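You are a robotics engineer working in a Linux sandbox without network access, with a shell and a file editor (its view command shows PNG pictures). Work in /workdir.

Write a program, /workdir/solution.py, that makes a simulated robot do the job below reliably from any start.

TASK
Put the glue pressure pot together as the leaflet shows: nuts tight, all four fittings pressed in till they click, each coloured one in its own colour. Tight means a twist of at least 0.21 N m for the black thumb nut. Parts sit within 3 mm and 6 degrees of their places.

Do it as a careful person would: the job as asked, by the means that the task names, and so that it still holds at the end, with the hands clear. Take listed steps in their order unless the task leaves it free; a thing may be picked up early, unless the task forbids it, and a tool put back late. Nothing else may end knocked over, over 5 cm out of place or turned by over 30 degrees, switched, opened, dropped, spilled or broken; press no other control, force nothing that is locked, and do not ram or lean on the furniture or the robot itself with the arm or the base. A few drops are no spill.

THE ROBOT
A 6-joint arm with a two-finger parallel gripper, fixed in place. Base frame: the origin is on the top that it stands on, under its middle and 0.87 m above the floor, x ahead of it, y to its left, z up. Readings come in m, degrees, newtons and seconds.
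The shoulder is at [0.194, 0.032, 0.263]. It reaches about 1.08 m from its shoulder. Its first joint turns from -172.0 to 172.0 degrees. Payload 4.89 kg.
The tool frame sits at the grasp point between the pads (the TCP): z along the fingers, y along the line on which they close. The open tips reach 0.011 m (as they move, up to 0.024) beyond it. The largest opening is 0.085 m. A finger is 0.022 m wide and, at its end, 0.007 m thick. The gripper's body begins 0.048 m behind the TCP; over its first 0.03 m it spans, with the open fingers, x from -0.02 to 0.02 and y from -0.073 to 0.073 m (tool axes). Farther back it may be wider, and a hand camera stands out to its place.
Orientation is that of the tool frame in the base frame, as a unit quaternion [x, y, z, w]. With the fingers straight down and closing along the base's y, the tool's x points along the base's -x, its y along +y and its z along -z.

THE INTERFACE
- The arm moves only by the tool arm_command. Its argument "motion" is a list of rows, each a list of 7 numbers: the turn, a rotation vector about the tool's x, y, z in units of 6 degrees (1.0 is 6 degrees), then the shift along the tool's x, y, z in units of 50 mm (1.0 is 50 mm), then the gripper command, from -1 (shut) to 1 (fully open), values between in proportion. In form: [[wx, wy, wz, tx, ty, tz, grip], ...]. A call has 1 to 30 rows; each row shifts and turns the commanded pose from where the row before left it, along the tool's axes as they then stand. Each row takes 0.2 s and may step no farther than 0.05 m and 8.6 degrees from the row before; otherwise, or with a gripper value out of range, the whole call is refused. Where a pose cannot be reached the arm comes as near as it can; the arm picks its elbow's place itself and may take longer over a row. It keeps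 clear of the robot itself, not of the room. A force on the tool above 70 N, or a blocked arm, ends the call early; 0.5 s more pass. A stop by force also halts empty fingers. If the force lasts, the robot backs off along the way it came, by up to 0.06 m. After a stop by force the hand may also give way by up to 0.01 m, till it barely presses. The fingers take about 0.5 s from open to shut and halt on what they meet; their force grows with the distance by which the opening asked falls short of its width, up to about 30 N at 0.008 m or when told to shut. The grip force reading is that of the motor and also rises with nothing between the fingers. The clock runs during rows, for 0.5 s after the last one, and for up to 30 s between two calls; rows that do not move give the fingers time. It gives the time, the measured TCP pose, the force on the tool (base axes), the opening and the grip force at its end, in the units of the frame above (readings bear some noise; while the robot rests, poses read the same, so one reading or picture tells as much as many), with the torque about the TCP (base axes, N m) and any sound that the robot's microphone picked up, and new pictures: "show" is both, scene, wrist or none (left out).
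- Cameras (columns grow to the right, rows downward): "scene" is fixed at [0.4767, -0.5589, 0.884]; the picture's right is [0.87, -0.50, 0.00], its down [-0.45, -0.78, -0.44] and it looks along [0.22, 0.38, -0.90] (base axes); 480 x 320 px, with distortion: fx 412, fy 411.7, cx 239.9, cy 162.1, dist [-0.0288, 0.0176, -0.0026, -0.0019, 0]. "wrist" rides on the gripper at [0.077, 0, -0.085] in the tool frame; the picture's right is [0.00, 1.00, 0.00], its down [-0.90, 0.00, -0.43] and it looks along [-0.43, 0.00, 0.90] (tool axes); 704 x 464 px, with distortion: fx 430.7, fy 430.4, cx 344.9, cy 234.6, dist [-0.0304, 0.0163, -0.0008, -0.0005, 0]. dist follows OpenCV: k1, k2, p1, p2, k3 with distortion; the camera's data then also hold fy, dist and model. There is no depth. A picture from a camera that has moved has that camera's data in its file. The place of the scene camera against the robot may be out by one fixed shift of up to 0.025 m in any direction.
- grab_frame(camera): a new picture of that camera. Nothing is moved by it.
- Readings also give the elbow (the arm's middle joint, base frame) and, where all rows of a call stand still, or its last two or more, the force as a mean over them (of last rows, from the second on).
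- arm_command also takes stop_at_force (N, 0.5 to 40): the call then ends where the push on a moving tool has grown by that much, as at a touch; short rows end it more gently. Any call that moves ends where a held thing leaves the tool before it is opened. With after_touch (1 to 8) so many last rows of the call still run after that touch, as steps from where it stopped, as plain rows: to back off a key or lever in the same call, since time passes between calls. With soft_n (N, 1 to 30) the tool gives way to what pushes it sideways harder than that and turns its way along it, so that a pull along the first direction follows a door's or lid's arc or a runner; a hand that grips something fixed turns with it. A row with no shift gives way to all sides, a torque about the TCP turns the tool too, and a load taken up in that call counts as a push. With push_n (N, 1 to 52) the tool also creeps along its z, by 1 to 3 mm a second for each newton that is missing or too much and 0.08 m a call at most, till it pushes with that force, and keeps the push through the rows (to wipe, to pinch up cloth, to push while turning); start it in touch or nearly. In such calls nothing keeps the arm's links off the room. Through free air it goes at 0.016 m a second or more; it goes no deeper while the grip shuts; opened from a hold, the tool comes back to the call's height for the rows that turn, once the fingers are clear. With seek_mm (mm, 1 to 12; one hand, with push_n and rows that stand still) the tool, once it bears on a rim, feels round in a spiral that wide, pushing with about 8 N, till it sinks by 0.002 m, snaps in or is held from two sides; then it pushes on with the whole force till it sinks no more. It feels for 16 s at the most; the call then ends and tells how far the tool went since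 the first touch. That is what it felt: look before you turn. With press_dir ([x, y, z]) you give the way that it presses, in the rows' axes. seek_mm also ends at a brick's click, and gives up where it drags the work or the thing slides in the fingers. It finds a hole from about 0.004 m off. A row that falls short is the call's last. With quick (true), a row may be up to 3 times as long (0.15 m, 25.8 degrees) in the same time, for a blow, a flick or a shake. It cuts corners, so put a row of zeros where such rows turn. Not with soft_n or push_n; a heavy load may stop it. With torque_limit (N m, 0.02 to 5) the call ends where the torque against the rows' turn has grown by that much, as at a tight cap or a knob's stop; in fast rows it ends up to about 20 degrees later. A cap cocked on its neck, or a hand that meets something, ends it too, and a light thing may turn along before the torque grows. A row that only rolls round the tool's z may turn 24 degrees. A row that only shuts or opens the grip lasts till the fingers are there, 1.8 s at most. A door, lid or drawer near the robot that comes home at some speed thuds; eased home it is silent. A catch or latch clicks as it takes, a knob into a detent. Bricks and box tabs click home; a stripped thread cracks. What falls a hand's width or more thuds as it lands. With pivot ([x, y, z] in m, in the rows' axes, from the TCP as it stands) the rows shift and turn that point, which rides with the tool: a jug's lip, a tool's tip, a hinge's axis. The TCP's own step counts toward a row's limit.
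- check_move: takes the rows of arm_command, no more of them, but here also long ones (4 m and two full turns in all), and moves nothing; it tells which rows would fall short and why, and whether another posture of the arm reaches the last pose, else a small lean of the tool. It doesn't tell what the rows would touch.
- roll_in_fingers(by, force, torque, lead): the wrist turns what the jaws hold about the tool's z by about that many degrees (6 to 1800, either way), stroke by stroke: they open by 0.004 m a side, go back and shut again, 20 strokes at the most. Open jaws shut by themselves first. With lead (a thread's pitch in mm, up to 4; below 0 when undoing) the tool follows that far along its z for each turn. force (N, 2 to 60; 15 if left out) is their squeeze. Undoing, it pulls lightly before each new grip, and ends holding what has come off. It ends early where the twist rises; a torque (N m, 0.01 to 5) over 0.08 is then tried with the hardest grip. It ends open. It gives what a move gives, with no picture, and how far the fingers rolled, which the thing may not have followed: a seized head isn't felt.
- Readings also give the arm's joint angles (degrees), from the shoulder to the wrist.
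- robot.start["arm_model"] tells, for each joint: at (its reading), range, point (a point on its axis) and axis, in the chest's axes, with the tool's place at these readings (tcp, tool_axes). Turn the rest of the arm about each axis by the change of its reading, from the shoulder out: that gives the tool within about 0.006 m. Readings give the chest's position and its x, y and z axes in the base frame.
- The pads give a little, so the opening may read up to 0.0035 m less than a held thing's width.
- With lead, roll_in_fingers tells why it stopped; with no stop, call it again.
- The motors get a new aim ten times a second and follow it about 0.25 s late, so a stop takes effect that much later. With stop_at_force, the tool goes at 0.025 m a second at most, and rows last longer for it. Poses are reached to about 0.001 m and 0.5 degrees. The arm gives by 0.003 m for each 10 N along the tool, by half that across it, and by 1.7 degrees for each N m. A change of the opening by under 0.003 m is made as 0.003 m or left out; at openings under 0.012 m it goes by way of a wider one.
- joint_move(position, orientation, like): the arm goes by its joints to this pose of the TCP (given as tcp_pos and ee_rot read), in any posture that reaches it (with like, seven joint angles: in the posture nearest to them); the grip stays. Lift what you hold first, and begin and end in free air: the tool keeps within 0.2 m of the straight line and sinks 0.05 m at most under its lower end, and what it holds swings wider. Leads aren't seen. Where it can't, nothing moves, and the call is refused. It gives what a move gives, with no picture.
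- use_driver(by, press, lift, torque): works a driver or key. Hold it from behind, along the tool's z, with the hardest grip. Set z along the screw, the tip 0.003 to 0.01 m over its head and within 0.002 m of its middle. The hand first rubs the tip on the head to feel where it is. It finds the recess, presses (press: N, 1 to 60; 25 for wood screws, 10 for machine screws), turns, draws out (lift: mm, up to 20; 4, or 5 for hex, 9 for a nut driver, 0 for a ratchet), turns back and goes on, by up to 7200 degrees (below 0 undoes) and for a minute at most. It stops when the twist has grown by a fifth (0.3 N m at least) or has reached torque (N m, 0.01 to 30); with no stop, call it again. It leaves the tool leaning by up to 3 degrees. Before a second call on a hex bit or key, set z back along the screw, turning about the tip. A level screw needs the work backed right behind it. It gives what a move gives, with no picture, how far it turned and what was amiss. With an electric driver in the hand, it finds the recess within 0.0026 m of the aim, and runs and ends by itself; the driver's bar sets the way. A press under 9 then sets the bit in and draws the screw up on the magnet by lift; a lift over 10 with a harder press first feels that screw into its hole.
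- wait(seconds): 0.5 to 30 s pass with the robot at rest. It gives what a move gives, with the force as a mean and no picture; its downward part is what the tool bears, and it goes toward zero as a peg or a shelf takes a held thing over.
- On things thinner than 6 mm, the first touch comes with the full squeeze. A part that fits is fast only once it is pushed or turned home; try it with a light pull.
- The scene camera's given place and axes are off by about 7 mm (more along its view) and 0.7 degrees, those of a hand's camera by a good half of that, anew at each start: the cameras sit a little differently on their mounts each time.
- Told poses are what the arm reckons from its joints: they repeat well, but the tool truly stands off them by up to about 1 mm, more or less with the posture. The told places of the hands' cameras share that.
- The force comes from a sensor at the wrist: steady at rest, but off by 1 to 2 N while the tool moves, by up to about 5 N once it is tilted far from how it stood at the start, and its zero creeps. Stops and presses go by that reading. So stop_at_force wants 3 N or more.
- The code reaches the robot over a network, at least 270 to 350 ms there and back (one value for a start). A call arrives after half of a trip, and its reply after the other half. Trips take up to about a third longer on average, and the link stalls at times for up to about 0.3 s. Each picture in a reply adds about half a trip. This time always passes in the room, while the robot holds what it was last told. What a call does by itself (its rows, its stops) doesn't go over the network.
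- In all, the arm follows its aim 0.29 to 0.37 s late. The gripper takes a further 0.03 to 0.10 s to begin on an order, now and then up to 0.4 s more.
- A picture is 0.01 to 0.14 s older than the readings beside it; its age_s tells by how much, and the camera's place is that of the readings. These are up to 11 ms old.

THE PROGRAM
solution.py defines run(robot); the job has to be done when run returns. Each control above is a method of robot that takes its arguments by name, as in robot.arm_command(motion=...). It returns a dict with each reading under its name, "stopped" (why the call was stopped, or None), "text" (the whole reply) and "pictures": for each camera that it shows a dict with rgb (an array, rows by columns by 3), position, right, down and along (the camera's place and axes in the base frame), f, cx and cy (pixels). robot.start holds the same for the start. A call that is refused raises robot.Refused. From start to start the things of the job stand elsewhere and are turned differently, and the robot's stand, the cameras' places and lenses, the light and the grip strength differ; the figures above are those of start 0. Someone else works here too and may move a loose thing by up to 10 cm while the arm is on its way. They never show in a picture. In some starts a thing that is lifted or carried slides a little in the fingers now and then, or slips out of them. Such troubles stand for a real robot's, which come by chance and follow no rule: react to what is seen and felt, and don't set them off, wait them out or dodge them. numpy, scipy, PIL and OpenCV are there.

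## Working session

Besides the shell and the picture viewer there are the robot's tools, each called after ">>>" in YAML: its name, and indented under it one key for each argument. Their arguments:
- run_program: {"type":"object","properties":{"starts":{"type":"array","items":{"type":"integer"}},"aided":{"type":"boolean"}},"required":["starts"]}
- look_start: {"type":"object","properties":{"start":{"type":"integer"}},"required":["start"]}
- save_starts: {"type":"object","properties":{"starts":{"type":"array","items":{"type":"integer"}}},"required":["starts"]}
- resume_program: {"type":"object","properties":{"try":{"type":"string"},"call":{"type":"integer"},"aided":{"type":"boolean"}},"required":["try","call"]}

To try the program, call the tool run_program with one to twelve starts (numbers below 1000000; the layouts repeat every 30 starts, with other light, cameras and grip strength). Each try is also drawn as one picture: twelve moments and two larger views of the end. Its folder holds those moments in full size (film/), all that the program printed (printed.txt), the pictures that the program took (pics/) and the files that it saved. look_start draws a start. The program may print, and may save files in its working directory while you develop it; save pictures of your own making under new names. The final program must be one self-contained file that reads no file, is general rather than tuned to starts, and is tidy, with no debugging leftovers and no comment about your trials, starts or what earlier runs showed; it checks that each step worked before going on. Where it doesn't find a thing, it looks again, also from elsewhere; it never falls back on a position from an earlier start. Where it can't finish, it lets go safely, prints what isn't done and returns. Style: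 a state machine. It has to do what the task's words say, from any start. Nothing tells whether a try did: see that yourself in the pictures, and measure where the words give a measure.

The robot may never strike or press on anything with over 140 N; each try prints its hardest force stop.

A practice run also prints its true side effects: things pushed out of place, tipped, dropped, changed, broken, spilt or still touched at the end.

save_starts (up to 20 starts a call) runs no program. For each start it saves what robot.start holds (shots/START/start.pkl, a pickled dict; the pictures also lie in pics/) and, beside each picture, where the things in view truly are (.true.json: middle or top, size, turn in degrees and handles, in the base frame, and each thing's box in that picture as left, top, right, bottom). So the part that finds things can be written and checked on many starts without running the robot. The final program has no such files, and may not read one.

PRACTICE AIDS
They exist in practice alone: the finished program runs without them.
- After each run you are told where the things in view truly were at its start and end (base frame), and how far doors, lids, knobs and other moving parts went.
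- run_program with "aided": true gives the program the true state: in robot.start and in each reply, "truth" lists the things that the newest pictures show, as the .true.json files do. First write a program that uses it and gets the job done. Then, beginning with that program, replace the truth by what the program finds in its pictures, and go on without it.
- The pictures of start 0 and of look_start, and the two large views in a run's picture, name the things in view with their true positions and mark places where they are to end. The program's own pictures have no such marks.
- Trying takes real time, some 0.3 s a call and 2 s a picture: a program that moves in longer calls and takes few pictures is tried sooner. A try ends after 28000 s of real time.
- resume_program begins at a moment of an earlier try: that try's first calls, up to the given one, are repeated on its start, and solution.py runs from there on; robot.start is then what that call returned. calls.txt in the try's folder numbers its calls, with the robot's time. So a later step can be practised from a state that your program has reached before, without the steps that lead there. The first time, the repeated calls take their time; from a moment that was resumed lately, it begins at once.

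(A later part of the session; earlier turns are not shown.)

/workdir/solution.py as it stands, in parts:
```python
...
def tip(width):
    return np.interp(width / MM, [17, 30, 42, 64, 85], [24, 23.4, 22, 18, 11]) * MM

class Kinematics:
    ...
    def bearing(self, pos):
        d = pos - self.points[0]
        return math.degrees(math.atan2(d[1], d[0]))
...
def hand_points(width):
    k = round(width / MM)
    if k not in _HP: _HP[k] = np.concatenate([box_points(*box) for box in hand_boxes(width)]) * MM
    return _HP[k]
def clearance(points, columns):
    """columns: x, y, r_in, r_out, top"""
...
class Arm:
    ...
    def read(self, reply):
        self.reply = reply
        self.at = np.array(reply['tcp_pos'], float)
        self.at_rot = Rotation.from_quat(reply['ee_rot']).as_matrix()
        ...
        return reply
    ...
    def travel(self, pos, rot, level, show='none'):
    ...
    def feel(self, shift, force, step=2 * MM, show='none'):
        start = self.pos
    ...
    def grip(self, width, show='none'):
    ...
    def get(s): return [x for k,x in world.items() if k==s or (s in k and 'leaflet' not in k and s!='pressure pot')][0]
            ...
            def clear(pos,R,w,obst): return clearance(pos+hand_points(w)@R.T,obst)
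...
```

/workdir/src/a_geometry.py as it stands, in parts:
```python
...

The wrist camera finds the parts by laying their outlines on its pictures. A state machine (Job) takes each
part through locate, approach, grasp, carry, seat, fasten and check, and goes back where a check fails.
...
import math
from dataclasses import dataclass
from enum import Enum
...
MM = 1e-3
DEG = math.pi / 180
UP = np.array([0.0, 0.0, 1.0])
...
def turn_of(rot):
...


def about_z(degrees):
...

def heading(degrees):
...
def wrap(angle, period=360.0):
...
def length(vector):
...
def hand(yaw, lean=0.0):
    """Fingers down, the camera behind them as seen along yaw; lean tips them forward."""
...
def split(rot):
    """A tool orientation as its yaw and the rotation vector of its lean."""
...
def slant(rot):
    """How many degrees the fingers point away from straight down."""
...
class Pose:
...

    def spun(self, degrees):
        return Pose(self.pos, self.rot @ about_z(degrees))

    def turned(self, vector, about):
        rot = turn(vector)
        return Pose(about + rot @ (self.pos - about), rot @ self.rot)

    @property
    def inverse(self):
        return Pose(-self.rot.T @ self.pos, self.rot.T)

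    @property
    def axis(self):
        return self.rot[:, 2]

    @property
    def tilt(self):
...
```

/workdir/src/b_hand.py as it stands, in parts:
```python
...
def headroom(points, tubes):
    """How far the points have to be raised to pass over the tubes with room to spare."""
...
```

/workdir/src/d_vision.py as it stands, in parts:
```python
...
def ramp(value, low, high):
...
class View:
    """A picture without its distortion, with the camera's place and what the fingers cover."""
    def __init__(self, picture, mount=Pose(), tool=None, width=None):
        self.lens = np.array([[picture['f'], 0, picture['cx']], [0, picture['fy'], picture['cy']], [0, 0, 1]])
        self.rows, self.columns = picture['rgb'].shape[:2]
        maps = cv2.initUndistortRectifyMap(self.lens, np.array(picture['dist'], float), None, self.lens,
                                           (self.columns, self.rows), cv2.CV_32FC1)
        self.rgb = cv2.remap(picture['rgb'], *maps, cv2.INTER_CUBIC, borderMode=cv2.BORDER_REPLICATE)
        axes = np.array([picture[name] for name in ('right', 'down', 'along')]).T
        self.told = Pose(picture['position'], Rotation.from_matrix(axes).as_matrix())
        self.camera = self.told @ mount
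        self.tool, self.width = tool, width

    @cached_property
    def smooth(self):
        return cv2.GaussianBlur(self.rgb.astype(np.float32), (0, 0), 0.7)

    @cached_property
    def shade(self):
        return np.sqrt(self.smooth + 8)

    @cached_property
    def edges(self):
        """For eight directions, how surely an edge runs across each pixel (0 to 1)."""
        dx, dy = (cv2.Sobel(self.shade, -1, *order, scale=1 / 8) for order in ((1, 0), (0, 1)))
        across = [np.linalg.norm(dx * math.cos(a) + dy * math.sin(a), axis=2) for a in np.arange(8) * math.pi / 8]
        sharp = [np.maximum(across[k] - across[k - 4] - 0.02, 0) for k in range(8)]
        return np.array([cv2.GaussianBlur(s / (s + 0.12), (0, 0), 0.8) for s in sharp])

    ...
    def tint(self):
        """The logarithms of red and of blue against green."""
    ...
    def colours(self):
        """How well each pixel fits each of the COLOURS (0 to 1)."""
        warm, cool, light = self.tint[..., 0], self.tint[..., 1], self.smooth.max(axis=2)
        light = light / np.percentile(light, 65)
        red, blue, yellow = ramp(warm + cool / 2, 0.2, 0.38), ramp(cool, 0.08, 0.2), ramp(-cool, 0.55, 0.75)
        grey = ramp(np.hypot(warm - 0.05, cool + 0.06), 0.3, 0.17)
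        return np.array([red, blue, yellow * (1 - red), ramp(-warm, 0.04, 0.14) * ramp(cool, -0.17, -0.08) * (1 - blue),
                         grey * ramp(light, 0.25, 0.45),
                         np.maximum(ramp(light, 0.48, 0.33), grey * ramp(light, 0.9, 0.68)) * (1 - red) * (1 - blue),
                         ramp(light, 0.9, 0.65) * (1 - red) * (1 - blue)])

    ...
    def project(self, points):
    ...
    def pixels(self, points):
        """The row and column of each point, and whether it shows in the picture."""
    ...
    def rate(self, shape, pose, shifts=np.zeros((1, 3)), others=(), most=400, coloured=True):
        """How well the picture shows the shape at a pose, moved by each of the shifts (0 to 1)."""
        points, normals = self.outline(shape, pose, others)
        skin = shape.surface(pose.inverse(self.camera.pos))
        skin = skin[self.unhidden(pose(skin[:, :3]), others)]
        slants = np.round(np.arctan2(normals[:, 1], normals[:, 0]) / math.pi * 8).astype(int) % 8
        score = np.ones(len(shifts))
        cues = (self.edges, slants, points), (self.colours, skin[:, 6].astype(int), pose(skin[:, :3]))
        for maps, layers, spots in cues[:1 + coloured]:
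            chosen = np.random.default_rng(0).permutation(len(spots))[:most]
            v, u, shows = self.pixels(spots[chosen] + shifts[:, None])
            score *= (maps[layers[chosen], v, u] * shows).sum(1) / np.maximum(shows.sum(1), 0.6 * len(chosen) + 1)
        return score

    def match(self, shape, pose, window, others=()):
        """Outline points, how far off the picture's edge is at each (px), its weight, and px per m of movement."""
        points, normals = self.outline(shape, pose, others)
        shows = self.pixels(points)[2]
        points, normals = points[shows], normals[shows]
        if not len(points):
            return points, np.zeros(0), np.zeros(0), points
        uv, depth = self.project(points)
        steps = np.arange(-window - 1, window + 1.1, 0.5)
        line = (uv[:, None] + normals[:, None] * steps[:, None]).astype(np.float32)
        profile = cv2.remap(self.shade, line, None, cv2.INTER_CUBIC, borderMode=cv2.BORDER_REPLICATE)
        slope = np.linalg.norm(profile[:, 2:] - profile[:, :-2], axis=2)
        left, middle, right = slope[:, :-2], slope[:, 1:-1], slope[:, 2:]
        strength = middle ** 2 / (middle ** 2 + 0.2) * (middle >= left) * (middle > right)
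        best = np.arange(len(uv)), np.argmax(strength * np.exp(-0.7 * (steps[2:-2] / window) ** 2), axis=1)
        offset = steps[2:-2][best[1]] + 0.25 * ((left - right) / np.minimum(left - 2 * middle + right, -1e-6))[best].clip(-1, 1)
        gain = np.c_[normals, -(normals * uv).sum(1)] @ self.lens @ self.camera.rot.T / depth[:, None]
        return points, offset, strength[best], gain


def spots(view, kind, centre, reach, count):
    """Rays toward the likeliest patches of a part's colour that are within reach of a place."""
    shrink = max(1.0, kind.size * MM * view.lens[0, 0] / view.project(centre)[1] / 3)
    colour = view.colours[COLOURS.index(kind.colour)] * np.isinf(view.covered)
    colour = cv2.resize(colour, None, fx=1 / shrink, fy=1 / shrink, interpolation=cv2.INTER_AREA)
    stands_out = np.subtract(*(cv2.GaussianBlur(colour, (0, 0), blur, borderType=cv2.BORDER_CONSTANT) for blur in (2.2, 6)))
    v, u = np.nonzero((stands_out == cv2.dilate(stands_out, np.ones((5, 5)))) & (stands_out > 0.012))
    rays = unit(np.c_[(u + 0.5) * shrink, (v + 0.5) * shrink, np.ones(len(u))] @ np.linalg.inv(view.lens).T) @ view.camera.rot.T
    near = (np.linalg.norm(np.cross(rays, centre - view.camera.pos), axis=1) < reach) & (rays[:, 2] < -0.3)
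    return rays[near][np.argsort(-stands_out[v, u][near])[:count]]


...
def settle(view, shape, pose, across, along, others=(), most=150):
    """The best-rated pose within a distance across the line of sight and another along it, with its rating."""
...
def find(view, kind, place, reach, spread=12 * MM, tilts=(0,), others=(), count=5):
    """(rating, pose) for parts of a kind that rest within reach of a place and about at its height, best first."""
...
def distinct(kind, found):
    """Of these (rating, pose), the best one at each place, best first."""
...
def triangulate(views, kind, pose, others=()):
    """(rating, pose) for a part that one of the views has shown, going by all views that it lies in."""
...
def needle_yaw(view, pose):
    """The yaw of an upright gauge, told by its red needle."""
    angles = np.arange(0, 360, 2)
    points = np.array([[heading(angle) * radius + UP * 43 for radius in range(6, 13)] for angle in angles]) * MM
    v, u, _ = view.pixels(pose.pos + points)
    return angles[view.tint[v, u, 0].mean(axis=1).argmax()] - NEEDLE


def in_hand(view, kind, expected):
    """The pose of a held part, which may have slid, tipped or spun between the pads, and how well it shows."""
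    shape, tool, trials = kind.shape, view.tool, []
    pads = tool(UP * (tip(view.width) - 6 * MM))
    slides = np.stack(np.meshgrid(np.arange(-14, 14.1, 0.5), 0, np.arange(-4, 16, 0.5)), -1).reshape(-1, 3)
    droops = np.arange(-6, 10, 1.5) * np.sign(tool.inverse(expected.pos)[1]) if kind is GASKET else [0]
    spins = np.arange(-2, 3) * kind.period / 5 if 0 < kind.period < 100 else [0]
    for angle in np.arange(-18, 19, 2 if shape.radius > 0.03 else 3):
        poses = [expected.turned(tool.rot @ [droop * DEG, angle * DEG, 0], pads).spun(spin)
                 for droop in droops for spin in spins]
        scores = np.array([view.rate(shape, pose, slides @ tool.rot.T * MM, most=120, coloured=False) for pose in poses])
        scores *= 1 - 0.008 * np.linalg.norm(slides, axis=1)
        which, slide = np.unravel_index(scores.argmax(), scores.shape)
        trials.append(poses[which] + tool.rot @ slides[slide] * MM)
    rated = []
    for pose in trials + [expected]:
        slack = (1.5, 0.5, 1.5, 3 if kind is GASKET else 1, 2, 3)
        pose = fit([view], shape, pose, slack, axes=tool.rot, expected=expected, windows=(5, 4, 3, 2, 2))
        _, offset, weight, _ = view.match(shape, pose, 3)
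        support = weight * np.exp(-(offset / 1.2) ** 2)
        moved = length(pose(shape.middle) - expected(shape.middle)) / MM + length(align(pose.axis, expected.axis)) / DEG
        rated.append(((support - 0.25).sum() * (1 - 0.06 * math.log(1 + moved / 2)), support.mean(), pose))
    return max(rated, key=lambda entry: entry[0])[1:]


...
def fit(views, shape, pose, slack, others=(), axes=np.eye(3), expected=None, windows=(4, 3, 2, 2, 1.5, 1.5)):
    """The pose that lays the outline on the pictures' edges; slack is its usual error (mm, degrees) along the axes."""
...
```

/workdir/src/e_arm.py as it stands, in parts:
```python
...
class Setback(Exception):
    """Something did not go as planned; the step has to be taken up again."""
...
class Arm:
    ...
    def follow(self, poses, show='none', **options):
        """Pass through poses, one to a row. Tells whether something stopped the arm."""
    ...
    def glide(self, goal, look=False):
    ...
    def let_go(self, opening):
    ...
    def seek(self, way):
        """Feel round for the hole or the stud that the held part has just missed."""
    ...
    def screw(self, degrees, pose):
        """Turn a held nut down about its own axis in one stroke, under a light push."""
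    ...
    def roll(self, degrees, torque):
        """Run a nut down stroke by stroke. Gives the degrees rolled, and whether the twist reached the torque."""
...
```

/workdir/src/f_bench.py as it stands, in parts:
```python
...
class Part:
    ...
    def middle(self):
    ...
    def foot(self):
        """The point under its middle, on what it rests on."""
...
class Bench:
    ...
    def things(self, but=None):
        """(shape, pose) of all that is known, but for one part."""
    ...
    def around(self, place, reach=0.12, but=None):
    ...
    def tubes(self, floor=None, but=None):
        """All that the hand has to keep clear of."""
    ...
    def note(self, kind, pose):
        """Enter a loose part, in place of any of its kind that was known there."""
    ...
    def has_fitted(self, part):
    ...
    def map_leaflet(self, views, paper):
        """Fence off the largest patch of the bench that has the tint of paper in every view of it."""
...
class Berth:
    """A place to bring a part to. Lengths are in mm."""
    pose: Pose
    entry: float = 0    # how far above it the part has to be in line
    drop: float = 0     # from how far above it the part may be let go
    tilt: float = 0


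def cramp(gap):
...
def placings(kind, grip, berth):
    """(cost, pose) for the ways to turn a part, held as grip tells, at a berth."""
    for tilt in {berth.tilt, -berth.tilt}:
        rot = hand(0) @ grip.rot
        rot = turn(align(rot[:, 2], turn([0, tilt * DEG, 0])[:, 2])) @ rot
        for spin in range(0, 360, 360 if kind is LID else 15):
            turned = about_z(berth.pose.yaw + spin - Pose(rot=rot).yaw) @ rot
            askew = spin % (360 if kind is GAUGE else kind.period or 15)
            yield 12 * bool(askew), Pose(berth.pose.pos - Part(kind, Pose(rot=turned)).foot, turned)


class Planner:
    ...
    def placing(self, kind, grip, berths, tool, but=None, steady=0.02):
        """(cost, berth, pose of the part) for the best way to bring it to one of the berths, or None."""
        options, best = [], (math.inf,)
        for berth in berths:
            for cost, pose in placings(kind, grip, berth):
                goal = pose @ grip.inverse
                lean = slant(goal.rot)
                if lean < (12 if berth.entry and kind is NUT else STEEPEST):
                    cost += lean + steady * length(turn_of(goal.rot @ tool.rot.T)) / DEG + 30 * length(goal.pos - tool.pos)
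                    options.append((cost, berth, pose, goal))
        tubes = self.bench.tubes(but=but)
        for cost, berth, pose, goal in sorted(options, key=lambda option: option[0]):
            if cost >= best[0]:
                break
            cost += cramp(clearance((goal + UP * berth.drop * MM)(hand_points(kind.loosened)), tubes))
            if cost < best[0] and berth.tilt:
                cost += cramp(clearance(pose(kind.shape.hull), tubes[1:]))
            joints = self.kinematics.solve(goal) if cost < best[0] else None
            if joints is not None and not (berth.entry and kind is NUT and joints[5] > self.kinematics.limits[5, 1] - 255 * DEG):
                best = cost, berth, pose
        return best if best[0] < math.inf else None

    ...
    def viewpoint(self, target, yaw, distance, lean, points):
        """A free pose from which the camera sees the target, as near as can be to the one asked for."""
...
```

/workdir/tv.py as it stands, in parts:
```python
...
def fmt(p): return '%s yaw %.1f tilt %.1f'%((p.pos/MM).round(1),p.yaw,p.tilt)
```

View /workdir/tmp/o.png

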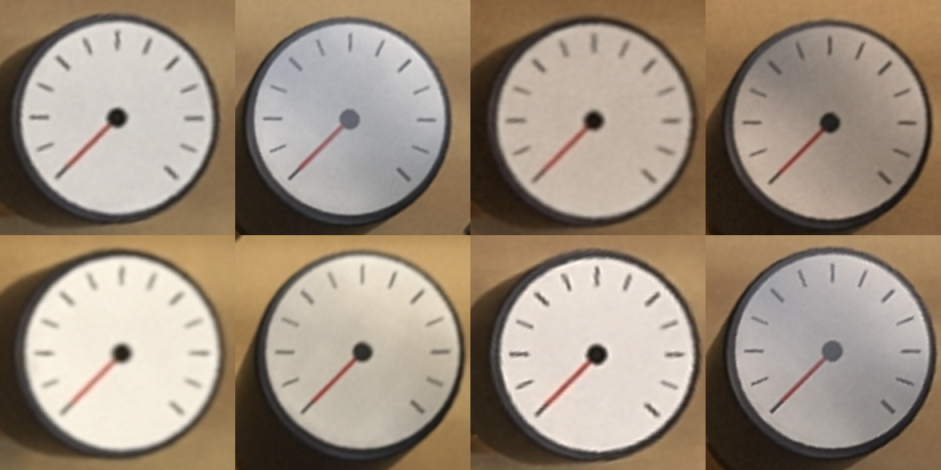

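```bash
cd /workdir && python - <<'E'
s=open('src/d_vision.py').read()
a=s.index("    angles = np.arange(0, 360, 2)"); b=s.index("- NEEDLE\n")+len("- NEEDLE\n")
s=s[:a]+'''    lines = list(itertools.product(range(360), np.arange(-1.5, 1.6, 0.25)))
    points = np.array([np.c_[4:13, [aside] * 9, [43] * 9] @ about_z(angle).T for angle, aside in lines]) * MM
    redness = cv2.remap(view.tint, view.project(pose.pos + points)[0].astype(np.float32), None, cv2.INTER_LINEAR)[..., 0]
    return lines[redness.mean(axis=1).argmax()][0] - NEEDLE
'''+s[b:]
s=s.replace('''    @cached_property
    def smooth(self):''','''    @property
    def smooth(self):''')
s=s.replace("return np.array([cv2.GaussianBlur(s / (s + 0.12), (0, 0), 0.8) for s in sharp])","return np.array([cv2.GaussianBlur(s / (s + 0.12), (0, 0), 0.8) for s in sharp], np.float16)")
s=s.replace("ramp(light, 0.9, 0.65) * (1 - red) * (1 - blue)])","ramp(light, 0.9, 0.65) * (1 - red) * (1 - blue)], np.float16)")
s=s.replace("colour = view.colours[COLOURS.index(kind.colour)] * np.isinf(view.covered)","colour = np.float32(view.colours[COLOURS.index(kind.colour)] * np.isinf(view.covered))")
s=s.replace("score *= (maps[layers[chosen], v, u] * shows).sum(1) /","score *= (maps[layers[chosen], v, u] * shows).sum(1, dtype=np.float32) /")
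s=s.replace('''        return points, offset, strength[best], gain
''','''        return points, offset, strength[best], gain

    def support(self, shape, pose, others=()):
        """For each point of the outline that shows, how surely an edge lies on it (0 to 1)."""
        _, offset, weight, _ = self.match(shape, pose, 3, others)
        return np.r_[weight * np.exp(-(offset / 1.2) ** 2), 0]
''')
s=s.replace('''        _, offset, weight, _ = view.match(shape, pose, 3)
        support = weight * np.exp(-(offset / 1.2) ** 2)
''','''        support = view.support(shape, pose)
''')
open('src/d_vision.py','w').write(s)
s=open('src/f_bench.py').read()
s=s.replace('''    entry: float = 0    # how far above it the part has to be in line
    drop: float = 0     # from how far above it the part may be let go
    tilt: float = 0
''','''    entry: float = 0    # how far above it the part has to be in line
    drop: float = 0     # from how far above it the part may be let go
    tilt: float = 0
    final: bool = False
''')
s=s.replace("berth.entry and kind is NUT","berth.final and kind is NUT").replace("if cost < best[0] and berth.tilt:","if cost < best[0] and not berth.final:")
open('src/f_bench.py','w').write(s)
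E
python t_needle.py
cat > src/g_job.py <<'E'
# ---------------------------------------------------------------- the job

@dataclass(frozen=True)
class Step:
    """A part and its seat on the pot. Lengths are in mm, the level from the pot's foot."""
    kind: Kind
    level: float
    entry: float
    out: float = 0
    at: float = 0
    drop: float = 0

    @property
    def pose(self):
        return Pose((heading(self.at) * self.out + UP * self.level) * MM)


STEPS = (Step(STRAINER, 14, 6), Step(GASKET, 105, 5, drop=6), Step(LID, 113, 24),
         *(Step(WASHER, 121, 16, STUD_CIRCLE, at) for at in STUDS),
         *(Step(NUT, 136.3, 1, STUD_CIRCLE, at) for at in STUDS),
         Step(RISER, 71.5, 71),
         *(Step(kind, 114.5, 12, PORT_CIRCLE, PORTS[colour])
           for kind, colour in ((REGULATOR, 'blue'), (GAUGE, 'dark'), (VALVE, 'red'))))
FITTINGS = (RISER, REGULATOR, GAUGE, VALVE)
NUT_DOWN = 128.5 * MM
SNUG, TIGHT = 0.08, 0.32
PATIENCE = 10

State = Enum('State', 'SURVEY ORIENT CALIBRATE TAKE_STOCK NEXT_STEP LOCATE SEARCH APPROACH GRASP CARRY AIM SEAT '
                      'THREAD PRESS RELEASE CHECK PRESS_TOP TIGHTEN BACK_OFF GIVE_UP FINISH')


class Job:
    """The state machine. Each state is a method that gives the next one, or raises a Setback."""

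    def __init__(self, robot):
        self.robot, self.arm = robot, Arm(robot)
        self.bench = Bench(self.arm.tool.pos[2] - 0.05)
        self.planner = Planner(self.bench, self.arm.kinematics)
        self.steps, self.tightened, self.setbacks = list(STEPS), False, 0
        self.fallback = State.SURVEY    # where to go on after a setback
        self.views = []                 # of the whole bench
        self.part = None                # that is being worked on
        self.shunned = []               # tool orientations in which it could not be taken
        self.leads = None               # where it might be, once it is lost
        self.stage = 0                  # which of its berths it is bound for
        self.grip = None                # its pose in the tool frame
        self.berth = self.goal = self.view = None

    def run(self):
        state = State.SURVEY
        while state:
            try:
                state = getattr(self, state.name.lower())()
            except (Setback, self.robot.Refused) as trouble:
                print(f'{state.name}: {trouble}')
                self.setbacks += 1
                state = (State.BACK_OFF if self.setbacks <= PATIENCE
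                         else State.GIVE_UP if self.setbacks <= PATIENCE + 2 else self.report())

    # ---- helpers

    @property
    def step(self):
        return self.steps[0]

    @property
    def held(self):
        return self.arm.tool @ self.grip

    @property
    def load(self):
        """Points all over the hand and what it holds."""
        if self.arm.holding:
            return np.r_[hand_points(self.part.kind.loosened), self.grip(self.part.kind.shape.hull)]
        return hand_points(round(max(self.arm.opening, self.arm.width), 3))

    def go(self, tool, look=False):
        return self.arm.travel(tool, self.load, self.bench.tubes(), look)

    def rise(self):
        self.arm.glide(self.arm.tool + UP * headroom(self.arm.tool(self.load), self.bench.tubes()))

    def look(self, target, yaw, distance, lean=0):
        return self.go(self.planner.viewpoint(target, yaw, distance, lean, self.load), look=True)

    def sweep(self, centre, offset=0):
        """Wide views of a place, and then of all round it."""
        self.arm.opening = WIDEST
        outward = self.arm.kinematics.bearing(centre)
        for target in [centre] + [centre + 0.26 * heading(outward + offset + 60 * k) for k in range(6)]:
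            try:
                tool = self.planner.viewpoint(target, 0, 0.42, -15, self.load)
            except Setback:
                continue
            yield self.go(tool, look=True)

    def track(self, view, in_the_way=()):
        """Follow the pot, which gives way a little when it is worked on. Once the lid is on, go by that."""
        parts = self.bench.assembly
        base = next((part for part in parts if part.kind is LID), parts[0])
        shape, others = base.kind.shape, [(part.kind.shape, part.pose) for part in parts if part is not base] + list(in_the_way)
        pose = settle(view, shape, base.pose, 8 * MM, 0, others)[1]
        pose = fit([view], shape, pose, (3, 3, 1, 0.01, 0.01, 3), others)
        if view.support(shape, pose, others).mean() < 0.25:
            found = find(self.look(base.middle, 0, 0.35, -10), base.kind, base.foot, 0.2, count=3)
            if found and found[0][0] > base.kind.sure:
                pose = found[0][1].spun(-round(wrap(found[0][1].yaw - base.pose.yaw) / base.kind.period) * base.kind.period)
                self.bench.pot = pose @ base.pose.inverse @ self.bench.pot
            raise Setback('the pot is not where it was')
        self.bench.pot = pose @ base.pose.inverse @ self.bench.pot

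    def berths(self):
        """Where the part may go: to its seat; failing that, to stand on a free spot; failing that, to lie on one."""
        kind, homes = self.step.kind, self.bench.homes
        entry = kind.holder.height / MM if kind.holder else 0
        return ([Berth(self.bench.pot @ self.step.pose, self.step.entry, self.step.drop, final=True)],
                [Berth(home.pose, entry, 4) for home in homes if home.kind.holder is kind.holder],
                [Berth(home.pose, 0, 4, 90) for home in homes if not home.kind.holder])

    def choose_berth(self):
        """Settle where the held part goes and how it is turned there, as it now lies in the fingers."""
        for self.stage, berths in list(enumerate(self.berths()))[self.stage:]:
            placing = self.planner.placing(self.part.kind, self.grip, berths, self.goal or self.arm.tool, steady=0.3 if self.goal else 0.02)
            if placing:
                self.berth, self.goal = placing[1], placing[2] @ self.grip.inverse
                return
        raise Setback(f'there is no place to bring the {self.part.kind.name} to')

    def hunt(self, place):
        """Parts of the kind wanted that are not accounted for, in wide views that begin at a place."""
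        kind, bench, tried = self.step.kind, self.bench, []
        lid = [part for part in bench.assembly if part.kind is LID]
        top = bench.pot(UP * (121 if lid else 108) * MM)
        for view in itertools.chain(self.sweep(place), self.sweep(bench.pot.pos, 30)):
            others = bench.things()
            found = (find(view, kind, np.r_[place[:2], bench.floor - 3 * MM], 0.6, tilts=kind.rests, others=others, count=10)
                     + find(view, kind, top, 0.08, tilts=kind.rests, others=others, count=5))
            for rating, pose in distinct(kind, found):
                lead = Part(kind, pose)
                known = any(other.kind is kind and length((other.middle - lead.middle)[:2]) < 20 * MM
                            for other in bench.loose + tried)
                if rating > 0.8 * kind.sure and not known and not bench.has_fitted(lead):
                    tried.append(lead)
                    yield lead

    def lose(self, place):
        """Begin a search for the part, which was last known to be at this place."""
        self.bench.loose = [part for part in self.bench.loose if part is not self.part]
        self.leads, self.part, self.shunned = self.hunt(np.r_[place[:2], self.bench.floor]), None, []
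        return State.SEARCH

    def in_seat(self, pose):
        """Whether a part at this pose sits where the present step wants it."""
        miss = self.bench.pot.inverse(pose.pos) - self.step.pose.pos
        return length(miss[:2]) < 2.5 * MM and abs(miss[2]) < 2.5 * MM and pose.tilt < 3

    def report(self):
        missing = [f'fit the {step.kind.name}' for step in self.steps] + ['tighten the nuts'] * (not self.tightened)
        print('Not done: ' + ', '.join(missing) + '.' if missing else 'The pressure pot is put together.')

    # ---- getting to know the bench

    def survey(self):
        """Find the pot where the scene camera looks, and take pictures all round it from high up."""
        scene = self.robot.start['pictures']['scene']
        hint = scene['position'] - np.array(scene['along']) * (scene['position'][2] + 0.05) / scene['along'][2]
        for view in self.sweep(hint):
            found = find(view, POT, hint, 0.35, spread=0.15, count=3)
            if found and found[0][0] > POT.sure:
                self.bench.pot = found[0][1]
                self.bench.floor = self.bench.pot.pos[2] + LEAFLET_HEIGHT
                self.views = list(self.sweep(self.bench.pot.pos))
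                return State.ORIENT
        raise Setback('the pot is nowhere to be seen')

    def orient(self):
        """Tell the pot's front by its label, and the leaflet by the same tint of paper."""
        label = np.array([heading(LABEL + angle) * 54.6 + UP * z for angle in range(-30, 31, 5) for z in (40, 45, 50)]) * MM
        watcher = self.robot.start['pictures']['scene']['position']
        for pot in sorted((self.bench.pot.spun(angle) for angle in (0, 120, 240)), key=lambda pot: length(pot(label[19]) - watcher)):
            view = self.look(pot(UP * 0.07), pot.yaw + LABEL + 180 - self.arm.kinematics.bearing(pot.pos), 0.44, 5)
            pot = fit([view], POT.shape, settle(view, POT.shape, pot, 0.03, 0.03)[1], (5, 5, 10, 1, 1, 5))
            v, u, _ = view.pixels(pot(label))
            if view.rate(POT.shape, pot)[0] > POT.sure and view.colours[COLOURS.index('teal')][v, u].mean() < 0.4:
                self.bench.pot = Pose(pot.pos, about_z(pot.yaw))
                self.bench.floor = pot.pos[2] + 15 * MM
                self.bench.map_leaflet(self.views, np.median(view.tint[v, u], axis=0))
                return State.CALIBRATE
        raise Setback('the label of the pot is nowhere to be seen')

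    def calibrate(self):
        """Learn how the camera truly sits on the hand, from views all round the lid."""
        def sight(view, place, reach):
            return max(find(view, LID, place, reach, spread=0.03, count=3), default=(0, None), key=lambda entry: entry[0])

        rating, lid = max((sight(view, self.bench.pot.pos, 0.6) for view in self.views), key=lambda entry: entry[0])
        if rating < LID.sure:
            raise Setback('the lid is nowhere to be seen')
        views, poses = [], []
        for yaw, distance, lean in ((-130, 0.2, 0), (-50, 0.24, 10), (-10, 0.19, -20), (40, 0.2, 0), (130, 0.2, -10)):
            views.append(self.look(lid(LID.shape.middle), yaw, distance, lean))
            rating, pose = sight(views[-1], lid.pos, 0.15)
            if rating < LID.sure:
                raise Setback('the lid is not where it was')
            poses.append(fit(views[-1:], LID.shape, pose, (5, 5, 10, 0.01, 0.01, 5)))
        change = np.r_[np.concatenate([np.c_[np.eye(3), -view.told.rot] for view in views]), 0.05 * np.eye(6)[3:]]
        rough = np.linalg.lstsq(change, np.r_[np.concatenate([pose.pos for pose in poses]), 0, 0, 0], rcond=None)[0]
        mount, lid = calibrate(views, LID.shape, Pose(rough[:3], poses[2].rot), Pose(rough[3:]), (5, 4, 3, 3, 2, 2, 1.5, 1.5, 1.5))
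        if min(view.support(LID.shape, lid).mean() for view in views) < 0.4:
            raise Setback('the views of the lid do not agree')
        self.arm.mount, self.bench.floor = mount, lid.pos[2]
        for view in self.views:
            view.camera = view.told @ mount
        self.fallback = State.TAKE_STOCK
        return State.TAKE_STOCK

    def take_stock(self):
        """Measure the pot, and list the loose parts. If any is missing, look round once more."""
        bench = self.bench
        views = [self.look(bench.pot(UP * 0.1), yaw, 0.24, -10) for yaw in (50, -50)]
        pot = settle(views[0], POT.shape, bench.pot, 0.03, 0.03)[1]
        rating, pot = triangulate(views, POT, pot)
        if rating < POT.sure:
            raise Setback('the pot does not show clearly')
        bench.pot, wanted = pot, Counter(step.kind for step in STEPS)
        missing = [kind for kind in wanted if bench.take_stock(self.views, kind, wanted[kind]) < wanted[kind]]
        if missing:
            self.views += self.sweep(pot.pos, 30)
            for kind in missing:
                bench.take_stock(self.views, kind, wanted[kind])
        bench.homes, self.views = list(bench.loose), []
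        return State.NEXT_STEP

    # ---- fitting a part

    def next_step(self):
        """Go on with the leaflet's next step."""
        self.setbacks, self.shunned, self.leads, self.part = 0, [], None, None
        if not self.steps:
            return State.FINISH
        if self.step.kind in FITTINGS and not self.tightened:
            self.fallback = State.TIGHTEN
            return State.TIGHTEN
        self.fallback = State.LOCATE
        known = [part for part in self.bench.loose if part.kind is self.step.kind]
        self.part = min(known, key=lambda part: length(part.middle - self.bench.pot.pos), default=None)
        return State.LOCATE

    def locate(self):
        """Measure the part from two sides."""
        if not self.part:
            return self.lose(self.arm.tool.pos)
        lead, kind = self.part, self.part.kind
        self.arm.opening = max(kind.spread, 50 * MM)
        views = [self.look(lead.middle, yaw, 0.26 if kind.shape.radius > 0.03 else 0.19, -5) for yaw in (-45, 45)]
        others = self.bench.around(lead.middle, but=lead)
        tilts = (0,) if lead in self.bench.homes else kind.rests
        found = [triangulate(views, kind, pose, others) for view in views
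                 for _, pose in find(view, kind, lead.foot, 0.03, tilts=tilts, others=others, count=3)[:2]]
        rating, pose = max(found, key=lambda entry: entry[0], default=(0, None))
        if rating < kind.sure or self.bench.has_fitted(Part(kind, pose)):
            if self.leads is None:
                return self.lose(lead.middle)
            self.bench.loose = [part for part in self.bench.loose if part is not lead]
            return State.SEARCH
        if kind is GAUGE and pose.tilt < 8:
            pose = pose.spun(needle_yaw(views[1], pose) - pose.yaw)
        self.bench.loose = [part for part in self.bench.loose if part is not lead]
        self.leads, self.part = None, self.bench.note(kind, pose)
        if kind in (STRAINER, GASKET, WASHER) and self.in_seat(pose):
            self.bench.loose.remove(self.part)
            self.bench.fitted.append(Part(kind, self.steps.pop(0).pose))
            return State.NEXT_STEP
        return State.APPROACH

    def search(self):
        """Follow up the next thing that looks like the lost part."""
        lead = next(self.leads, None)
        if not lead:
            print(f'The {self.step.kind.name} is nowhere to be seen.')
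            return State.GIVE_UP
        self.part = self.bench.note(lead.kind, lead.pose)
        return State.LOCATE

    def approach(self):
        """Choose a grasp, go just above it, and see that the part is still there."""
        part, shape = self.part, self.part.kind.shape
        for self.stage, berths in enumerate(self.berths()[:3 if part.pose.tilt > 100 else 2]):
            tool = self.planner.grasp(part, berths, self.shunned)
            if tool:
                break
        else:
            raise Setback(f'there is no way to take the {part.kind.name}')
        self.arm.opening = part.kind.spread
        lift = part.pose(shape.hull)[:, 2].max() + 12 * MM - tool(hand_points(part.kind.spread))[:, 2].min()
        view, others = self.go(tool + UP * lift, look=True), self.bench.around(part.middle, but=part)
        pose = fit([view], shape, part.pose, (2, 2, 0.3, 0.01, 0.01, 2), others)
        if view.support(shape, pose, others).mean() < 0.25:
            raise Setback(f'the {part.kind.name} is not where it was')
        self.goal, part.pose = tool + (pose.pos - part.pose.pos), pose
        return State.GRASP

    def grasp(self):
        arm, kind = self.arm, self.part.kind
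        arm.feel(self.goal, 6, 5 * MM)
        if arm.tool.pos[2] - self.goal.pos[2] > 3 * MM:
            self.shunned.append(self.goal.rot)
            raise Setback(f'something is in the way of the {kind.name}')
        arm.grip(0)
        if abs(arm.width - kind.width * MM) > 4.5 * MM:
            self.shunned.append(self.goal.rot)
            raise Setback(f'the fingers did not close on the {kind.name}')
        self.grip = arm.tool.inverse @ self.part.pose
        self.grip.pos[1] = (self.goal.inverse @ self.part.pose).pos[1]
        self.bench.loose.remove(self.part)
        arm.holding, arm.clicked, self.goal = kind.width * MM, False, None
        return State.CARRY

    def carry(self):
        self.choose_berth()
        self.view = self.go(self.goal + UP * (self.berth.entry + 20) * MM, look=True)
        return State.AIM

    def aim(self):
        """See the part in the fingers and its seat in one picture, and line them up."""
        arm, kind = self.arm, self.part.kind
        for _ in range(5):
            support, pose = in_hand(self.view, kind, self.held)
            if support < 0.28 and self.berth.final:
                print(f'The {kind.name} sits badly in the fingers.')
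                self.stage, self.goal = 1, None
                return State.CARRY
            if support >= 0.28:
                self.grip = arm.tool.inverse @ pose
            if self.berth.final:
                self.track(self.view, [(kind.shape, pose)])
            self.choose_berth()
            above = self.goal + UP * (self.berth.entry + 5) * MM
            off = length(above(self.grip.pos) - self.held.pos), length(turn_of(above.rot @ arm.tool.rot.T)) / DEG
            if off[0] < 1.5 * MM and off[1] < 1.5:
                break
            self.view = arm.glide(above, look=True) if off[0] < 30 * MM and off[1] < 14 else self.go(above, look=True)
        return State.SEAT

    def seat(self):
        """Lower the part till it bears, and feel for the way in if it has caught on the rim."""
        arm, berth, kind = self.arm, self.berth, self.part.kind

        def caught():
            return (arm.tool.pos[2] - self.goal.pos[2]) / MM > max(3.3, min(berth.entry / 3, 5), berth.drop)

        arm.feel(self.goal + UP * (-5 if berth.final else -15) * MM, 4)
        if berth.entry and caught():
            arm.seek(-UP)
            arm.feel(arm.tool + UP * (self.goal.pos[2] - 5 * MM - arm.tool.pos[2]), 5)
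            if caught():
                raise Setback(f'the {kind.name} does not go in')
        if not berth.final:
            return State.RELEASE
        return State.THREAD if kind is NUT else State.PRESS if kind in FITTINGS else State.RELEASE

    def thread(self):
        """Start the nut on its stud, and try it with a light pull."""
        arm = self.arm
        arm.screw(240, self.held)
        start = arm.tool
        arm.feel(start + UP * 5 * MM, 4, MM)
        if arm.tool.pos[2] - start.pos[2] > 2.5 * MM:
            self.goal = None
            raise Setback('the nut did not take the thread')
        return State.RELEASE

    def press(self):
        self.arm.feel(self.arm.tool + UP * -13 * MM, 32, MM)
        return State.RELEASE

    def release(self):
        kind, pose = self.part.kind, self.goal @ self.grip
        self.arm.let_go(kind.loosened)
        if self.berth.final:
            self.part = Part(kind, self.bench.pot.inverse @ pose)
            self.bench.fitted.append(self.part)
            self.fallback = State.CHECK
        else:
            self.part, self.shunned = self.bench.note(kind, pose), []
            self.setbacks += 1
        self.rise()
        return self.fallback

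    def check(self):
        """See that the part sits in its place."""
        bench, kind = self.bench, self.part.kind
        self.arm.opening = 50 * MM
        view = self.look(bench.pot(UP * 0.11), 0, 0.22, -18)
        bench.fitted.remove(self.part)
        try:
            self.track(view, [(kind.shape, bench.pot @ self.part.pose)])
            others = bench.around(bench.pot.pos)
        finally:
            bench.fitted.append(self.part)
        pose = fit([view], kind.shape, bench.pot @ self.part.pose, (2, 2, 1, 1, 1, 2), others)
        self.checked = pose, view.support(kind.shape, pose, others).mean()
        if not self.in_seat(pose) or view.support(kind.shape, pose, others).mean() < 0.1:
            print(f'The {kind.name} is not in its place.')
            bench.fitted.remove(self.part)
            self.setbacks, self.fallback, self.part = self.setbacks + 1, State.LOCATE, bench.note(kind, pose)
            return State.LOCATE
        if kind in FITTINGS and not self.arm.clicked:
            return State.PRESS_TOP
        if kind is LID:
            self.part.pose = bench.pot.inverse @ Pose(pose.pos, about_z(pose.yaw))
        self.steps.pop(0)
        return State.NEXT_STEP

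    def press_top(self):
        """Press a fitting that has not clicked home with the tips of the shut fingers."""
        arm, bench = self.arm, self.bench
        top = (bench.pot @ self.part.pose)(UP * self.part.kind.shape.height)
        tools = [Pose(top + UP * tip(0), hand(arm.kinematics.bearing(top) + yaw)) for yaw in range(-90, 90, 15)]
        tool = max(tools, key=lambda tool: clearance((tool + UP * 12 * MM)(hand_points(0.0)), bench.tubes()))
        arm.grip(0)
        self.go(tool + UP * 12 * MM)
        arm.feel(tool + UP * -20 * MM, 40, 1.5 * MM)
        self.rise()
        if not arm.clicked:
            raise Setback(f'the {self.part.kind.name} has not clicked')
        return State.CHECK

    def tighten(self):
        """Run all nuts down, then go round tightening them till none turns any farther."""
        nuts = [part for part in self.bench.fitted if part.kind is NUT]
        for nut in nuts:
            self.drive(nut, SNUG)
        for _ in range(5):
            if max([self.drive(nut, TIGHT) for nut in nuts]) < 20:
                self.tightened = True
                return State.NEXT_STEP
        raise Setback('the nuts do not stay tight')

    def drive(self, nut, torque):
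        """Turn a nut till it takes the torque; gives the degrees that this took."""
        arm, bench, total = self.arm, self.bench, 0.0

        def over():
            place = bench.pot(nut.pose.pos + UP * (NUT.hold - NUT.reach) * MM)
            return Pose(place + UP * tip(NUT.width * MM), hand(arm.kinematics.bearing(place)))

        arm.opening = NUT.spread
        self.track(self.go(over() + UP * 30 * MM, look=True))
        arm.feel(over(), 6, 5 * MM)
        if arm.tool.pos[2] - over().pos[2] > 3 * MM:
            raise Setback('something is in the way of a nut')
        for _ in range(5):
            rolled, tight = arm.roll(900, torque)
            total += rolled
            nut.pose.pos[2] = max(NUT_DOWN, nut.pose.pos[2] - rolled / 360 * THREAD * MM)
            if tight:
                self.rise()
                return total
        raise Setback('a nut turns without getting tight')

    # ---- trouble, and the end

    def back_off(self):
        """Get clear after a setback, and take the step up again."""
        arm = self.arm
        if arm.holding:
            self.rise()
            return State.CARRY
        if arm.opening < 10 * MM and self.part:
            arm.let_go(self.part.kind.spread)
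        self.rise()
        if self.fallback is State.LOCATE and self.part not in self.bench.loose:
            return self.lose(arm.tool.pos)
        return self.fallback

    def give_up(self):
        """Set down what is in the fingers, and get clear."""
        arm = self.arm
        if arm.holding:
            self.stage, self.goal = 1, None
            self.choose_berth()
            self.go(self.goal + UP * (self.berth.entry + 15) * MM)
            arm.feel(self.goal + UP * -15 * MM, 4)
            arm.let_go(self.part.kind.loosened)
        return State.FINISH

    def finish(self):
        self.rise()
        self.arm.glide(self.arm.tool + UP * 0.08)
        return self.report()


def run(robot):
    Job(robot).run()
E
sed -i 's/^from dataclasses/from collections import Counter\nfrom dataclasses/' src/a_geometry.py
cat > src/z_debug.py <<'E'


# ================================================================ development wrapper
import pickle, time, traceback, builtins
NM = {'pot':'pressure pot','strainer':'glue strainer','gasket':'lid gasket','lid':'pressure pot lid','washer':'thick washer','thumb nut':'black thumb nut',
      'blue regulator':'blue air regulator','black gauge':'black pressure gauge','red valve':'red safety valve','riser pipe':'brass riser pipe'}
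LOG = []; TRUTH = {}; OUT = []; DBG = dict(state='', n=0)
def print(*a): OUT.append(' '.join(str(x) for x in a))
class Spy:
    def __init__(s, r):
        s.r, s.start, s.Refused = r, r.start, r.Refused
        s.keep('start', {}, r.start)
    def keep(s, name, kw, rep):
        e = dict(rep); e['pictures'] = {k: dict(c, rgb=cv2.imencode('.png', c['rgb'])[1]) for k, c in (rep.get('pictures') or {}).items()}
        LOG.append(dict(call=name, kw=kw, tag=DBG['state'], name=DBG.get('kind'), reply=e))
        for n in {t['name'] for t in rep.get('truth') or []}: TRUTH[n] = [t for t in rep['truth'] if t['name'] == n]
    def __getattr__(s, name):
        def f(**kw):
            rep = getattr(s.r, name)(**kw); s.keep(name, kw, rep)
            tx = [l[:60] for l in rep['text'].split('\n') if l.startswith(('heard', 'the tool went'))]
            if name != 'arm_command': print('      roll', rep.get('fingers rolled'), rep['stopped'], rep['wrist_torque'], rep['wrist_force'], *tx)
            elif tx or 'push_n' in kw or (rep['stopped'] and 'as much as' not in rep['stopped']): print('      ', *tx, str(rep['stopped'])[:70], rep['wrist_force'])
            return rep
        return f
def err(kind, pose):
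    T = TRUTH.get(NM[kind.name])
    if not T: return ''
    c = pose(kind.shape.middle - heading(270) * {'pot': .0095, 'lid': .012}.get(kind.name, 0))
    t = min(T, key=lambda t: length(c - t['centre']))
    return 'err %s tilt %.0f/%s yaw %.0f' % (((c - t['centre']) / MM).round(1), pose.tilt, t['tilt'], wrap(pose.yaw - t['yaw'], kind.period or 360))
def spy_on(name):
    inner = getattr(Job, name)
    def outer(s):
        DBG['state'] = name; DBG['kind'] = s.steps[0].kind.name if s.steps else None; t0 = time.process_time(); n0 = len(LOG); x = ''
        try:
            nxt = inner(s); p = s.part
            if name in ('survey', 'orient', 'take_stock'): x = err(POT, s.bench.pot) + ' leaflet %d' % len(s.bench.leaflet)
            if name == 'take_stock': x += ''.join('\n      %s %s' % (q.kind.name, err(q.kind, q.pose)) for q in s.bench.loose)
            if name == 'calibrate': x = 'mount %s floor %.1f' % ((s.arm.mount.pos / MM).round(1), s.bench.floor / MM)
            if name in ('locate', 'search', 'approach') and p: x = '%s %s' % (p.middle.round(3), err(p.kind, p.pose))
            if name == 'approach': x += ' stage %d yaw %.0f lean %.0f' % (s.stage, split(s.goal.rot)[0], slant(s.goal.rot))
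            if name == 'grasp': x = 'w %.1f grip %.0f' % (s.arm.width / MM, s.arm.reply['grasp_force'])
            if name == 'aim' and s.goal: x = 'held %s | pot %s | yaw %.0f lean %.0f' % (err(p.kind, s.held), err(POT, s.bench.pot), split(s.goal.rot)[0], slant(s.goal.rot))
            if name in ('seat', 'thread', 'press'): x = 'at %s F %s' % (((s.held.pos - s.goal(s.grip.pos)) / MM).round(1), s.arm.reply['wrist_force'])
            if name == 'check':
                q = s.bench.pot.inverse @ s.checked[0]; st = [k for k in STEPS if k.kind is p.kind]
                x = 'support %.2f miss %s %s' % (s.checked[1], min(((q.pos - k.pose.pos) / MM for k in st), key=length).round(1), err(p.kind, s.checked[0]))
            return nxt
        finally:
            if name != 'next_step': print('%-9s %-8s #%d t%.0f c%.1f %s %s' % (name, (DBG['kind'] or '').split()[-1:] and DBG['kind'].split()[-1], len(LOG) - 1, s.arm.reply['t'], time.process_time() - t0, ' '.join(NOTES), x))
            NOTES.clear()
    setattr(Job, name, outer)
NOTES = []
for st in State: spy_on(st.name.lower())
def noting(name, fmt, states):
    inner = globals()[name]
    def outer(*a, **k):
        r = inner(*a, **k)
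        if DBG['state'] in states: NOTES.append(fmt(r))
        return r
    globals()[name] = outer
noting('triangulate', lambda r: 'r%.2f' % r[0], ('locate',))
noting('in_hand', lambda r: 'h%.2f' % r[0], ('aim',))
_support = View.support
def support(s, shape, pose, others=()):
    r = _support(s, shape, pose, others)
    if len(others) or DBG['state'] in ('approach', 'calibrate'): NOTES.append('s%.2f' % r.mean())
    return r
View.support = support
def run(robot):
    np.set_printoptions(suppress=True)
    try:
        job = Job(Spy(robot)); job.run()
        DBG['state'] = 'end'; job.arm.follow([job.arm.tool], 'both')
    except Exception:
        print(traceback.format_exc())
    finally:
        pickle.dump(LOG, open('log.pkl', 'wb'))
        open('out.txt', 'w').write('\n'.join(OUT) + '\n')
        builtins.print('\n'.join(l[:110] for l in OUT if l[:1].isupper())[-400:])
E
cat > mk.sh <<'E'
# mk.sh [final]
cd /workdir; if [ "$1" = final ]; then cat src/[a-g]_*.py > solution.py; else cat src/[a-g]_*.py src/z_debug.py > solution.py; fi; python -c "import solution" && wc -l solution.py
E
sh mk.sh; grep -n "Refused" old/*.py runs/*/solution.py | head -3
```

```text
013_start1 [(-45.0, 1.0), (-45.0, -2.0)]
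014_start2 [(-45.0, -2.0), (-45.0, 1.0)]
014_start4 [(-40.0, 1.0), (-40.0, 1.0)]
015_start19 [(-45.0, 1.0), (-45.0, -1.0)]
1580 solution.py
```

```bash
cd /workdir && export OMP_NUM_THREADS=1 OPENBLAS_NUM_THREADS=1 && cat > t_plan.py <<'E'
import sys,json,pickle,time
exec(''.join(open(f).read() for f in sorted(__import__('glob').glob('src/[a-g]_*.py'))))
NM={'pressure pot':POT,'glue strainer':STRAINER,'lid gasket':GASKET,'pressure pot lid':LID,'thick washer':WASHER,'black thumb nut':NUT,'blue air regulator':REGULATOR,'black pressure gauge':GAUGE,'red safety valve':VALVE,'brass riser pipe':RISER}
class R: Refused=KeyError
def world(s):
    r=R(); r.start=pickle.load(open('shots/%d/start.pkl'%s,'rb')); j=Job(r); b=j.bench; b.floor=-0.122
    for t in json.load(open('shots/%d/pics/000_scene.true.json'%s))['things']:
        k=NM[t['name']]; p=np.array(t['centre']); p[2]=t['foot_top_z'][0]; p+=heading(t['yaw']-90)*{POT:.0095,LID:.012}.get(k,0); P=Pose(p,about_z(t['yaw']))
        if k is POT: b.pot=P
        else: b.note(k,P)
    b.homes=list(b.loose); return j
def plan(j,part):
    b=j.bench; t0=time.time()
    for stage,berths in enumerate(j.berths()[:3 if part.pose.tilt>100 else 2]):
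        tool=j.planner.grasp(part,berths,[])
        if tool: break
    else: return 'NONE %.1fs'%(time.time()-t0),None,None
    grip=tool.inverse@part.pose; c,berth,pose=j.planner.placing(part.kind,grip,berths,tool,part); g=pose@grip.inverse
    c1=clearance(tool(hand_points(part.kind.spread)),b.tubes(-0.2,part)); c2=clearance((g+UP*berth.drop*MM)(hand_points(part.kind.loosened)),b.tubes(but=part))
    return '%s s%d y%.0f l%.0f c%.0f>y%.0f l%.0f c%.0f d%.0f %.1fs'%(part.kind.name.split()[-1][:4],stage,split(tool.rot)[0],slant(tool.rot),c1/MM,split(g.rot)[0],slant(g.rot),c2/MM,wrap(pose.yaw-b.pot.yaw,part.kind.period or (360 if part.kind is GAUGE else 1)),time.time()-t0),berth,pose
if __name__=='__main__':
  for s in map(int,sys.argv[1:]):
    j=world(s); b=j.bench; o=[]
    while j.steps:
        part=min([p for p in b.loose if p.kind is j.step.kind],key=lambda p:length(p.middle-b.pot.pos))
        o.append(plan(j,part)[0]); b.loose.remove(part); st=j.steps.pop(0); b.fitted.append(Part(st.kind,st.pose+UP*(-0.0078*(st.kind is NUT))))
    print(s,' | '.join(o))
E
python t_plan.py 0 14 8 16
```

```text
0 stra s0 y-23 l0 c20>y-29 l0 c8 d-0 0.1s | gask s0 y-52 l24 c10>y16 l24 c3 d0 1.4s | lid s0 y7 l0 c20>y32 l0 c20 d0 0.1s | wash s0 y-7 l0 c20>y-13 l0 c2 d0 0.9s | wash s0 y-7 l0 c20>y-13 l0 c2 d0 0.8s | wash s0 y-7 l0 c20>y-13 l0 c2 d0 1.0s | nut s0 y0 l0 c20>y84 l0 c16 d0 0.2s | nut s0 y0 l0 c20>y54 l0 c16 d0 0.1s | nut s0 y0 l0 c20>y54 l0 c16 d0 0.2s | pipe s0 y-15 l0 c20>y9 l0 c5 d0 0.0s | regu s0 y-30 l0 c20>y-36 l0 c18 d-0 0.1s | gaug s0 y7 l4 c20>y32 l4 c7 d0 0.4s | valv s0 y-15 l28 c12>y9 l28 c10 d0 0.2s
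14 stra s0 y-23 l0 c20>y-26 l0 c8 d0 0.1s | gask s0 y-52 l24 c10>y18 l24 c3 d0 1.4s | lid s0 y7 l0 c20>y-11 l0 c20 d0 0.1s | wash s0 y-7 l0 c20>y-12 l0 c2 d-0 0.9s | wash s0 y-7 l0 c20>y-12 l0 c2 d-0 0.8s | wash s0 y-7 l0 c20>y-12 l0 c2 d-0 1.0s | nut s0 y0 l0 c20>y71 l0 c16 d0 0.2s | nut s0 y0 l0 c20>y71 l0 c16 d0 0.1s | nut s0 y0 l0 c20>y71 l0 c16 d0 0.2s | pipe s0 y-15 l0 c20>y-34 l0 c5 d0 0.0s | regu s0 y-30 l0 c20>y-49 l0 c7 d0 0.1s | gaug s0 y7 l4 c20>y-12 l4 c7 d0 0.4s | valv s0 y-15 l28 c12>y-34 l28 c10 d0 0.3s
8 stra s0 y-20 l0 c20>y-21 l0 c8 d-0 0.1s | gask s0 y-49 l24 c9>y10 l24 c3 d0 1.4s | lid s0 y7 l0 c20>y24 l0 c20 d0 0.1s | wash s0 y-7 l0 c20>y-6 l0 c2 d-0 0.9s | wash s0 y-7 l0 c20>y-6 l0 c2 d-0 0.9s | wash s0 y-7 l0 c20>y-6 l0 c2 d-0 1.0s | nut s0 y0 l0 c20>y77 l0 c16 d0 0.2s | nut s0 y0 l0 c20>y47 l0 c16 d0 0.1s | nut s0 y0 l0 c20>y47 l0 c16 d0 0.2s | pipe s0 y-12 l0 c20>y2 l0 c5 d-0 0.0s | regu s0 y-27 l0 c12>y-13 l0 c7 d0 0.1s | gaug s0 y-34 l4 c20>y-80 l4 c8 d-60 0.7s | valv s0 y-12 l32 c11>y2 l32 c10 d0 0.2s
16 stra s0 y-23 l0 c20>y-19 l0 c8 d-0 0.1s | gask s0 y-52 l20 c9>y-4 l20 c3 d0 1.5s | lid s0 y7 l0 c20>y12 l0 c20 d0 0.1s | wash s0 y-7 l0 c20>y-4 l0 c2 d-0 0.9s | wash s0 y-7 l0 c20>y-4 l0 c2 d-0 0.8s | wash s0 y-7 l0 c20>y-4 l0 c2 d-0 1.1s | nut s0 y0 l0 c20>y64 l0 c16 d0 0.2s | nut s0 y0 l0 c20>y64 l0 c16 d0 0.1s | nut s0 y0 l0 c20>y64 l0 c16 d0 0.2s | pipe s0 y-15 l0 c20>y-11 l0 c5 d0 0.0s | regu s0 y-30 l0 c20>y-26 l0 c7 d0 0.1s | gaug s0 y7 l4 c20>y12 l4 c7 d0 0.5s | valv s0 y-15 l28 c12>y-11 l28 c10 d0 0.3s
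```

```bash
cd /workdir && sed -i 's/yield 12 \* bool(askew)/yield 40 * bool(askew)/' src/f_bench.py && sh mk.sh
```

```text
1580 solution.py
```

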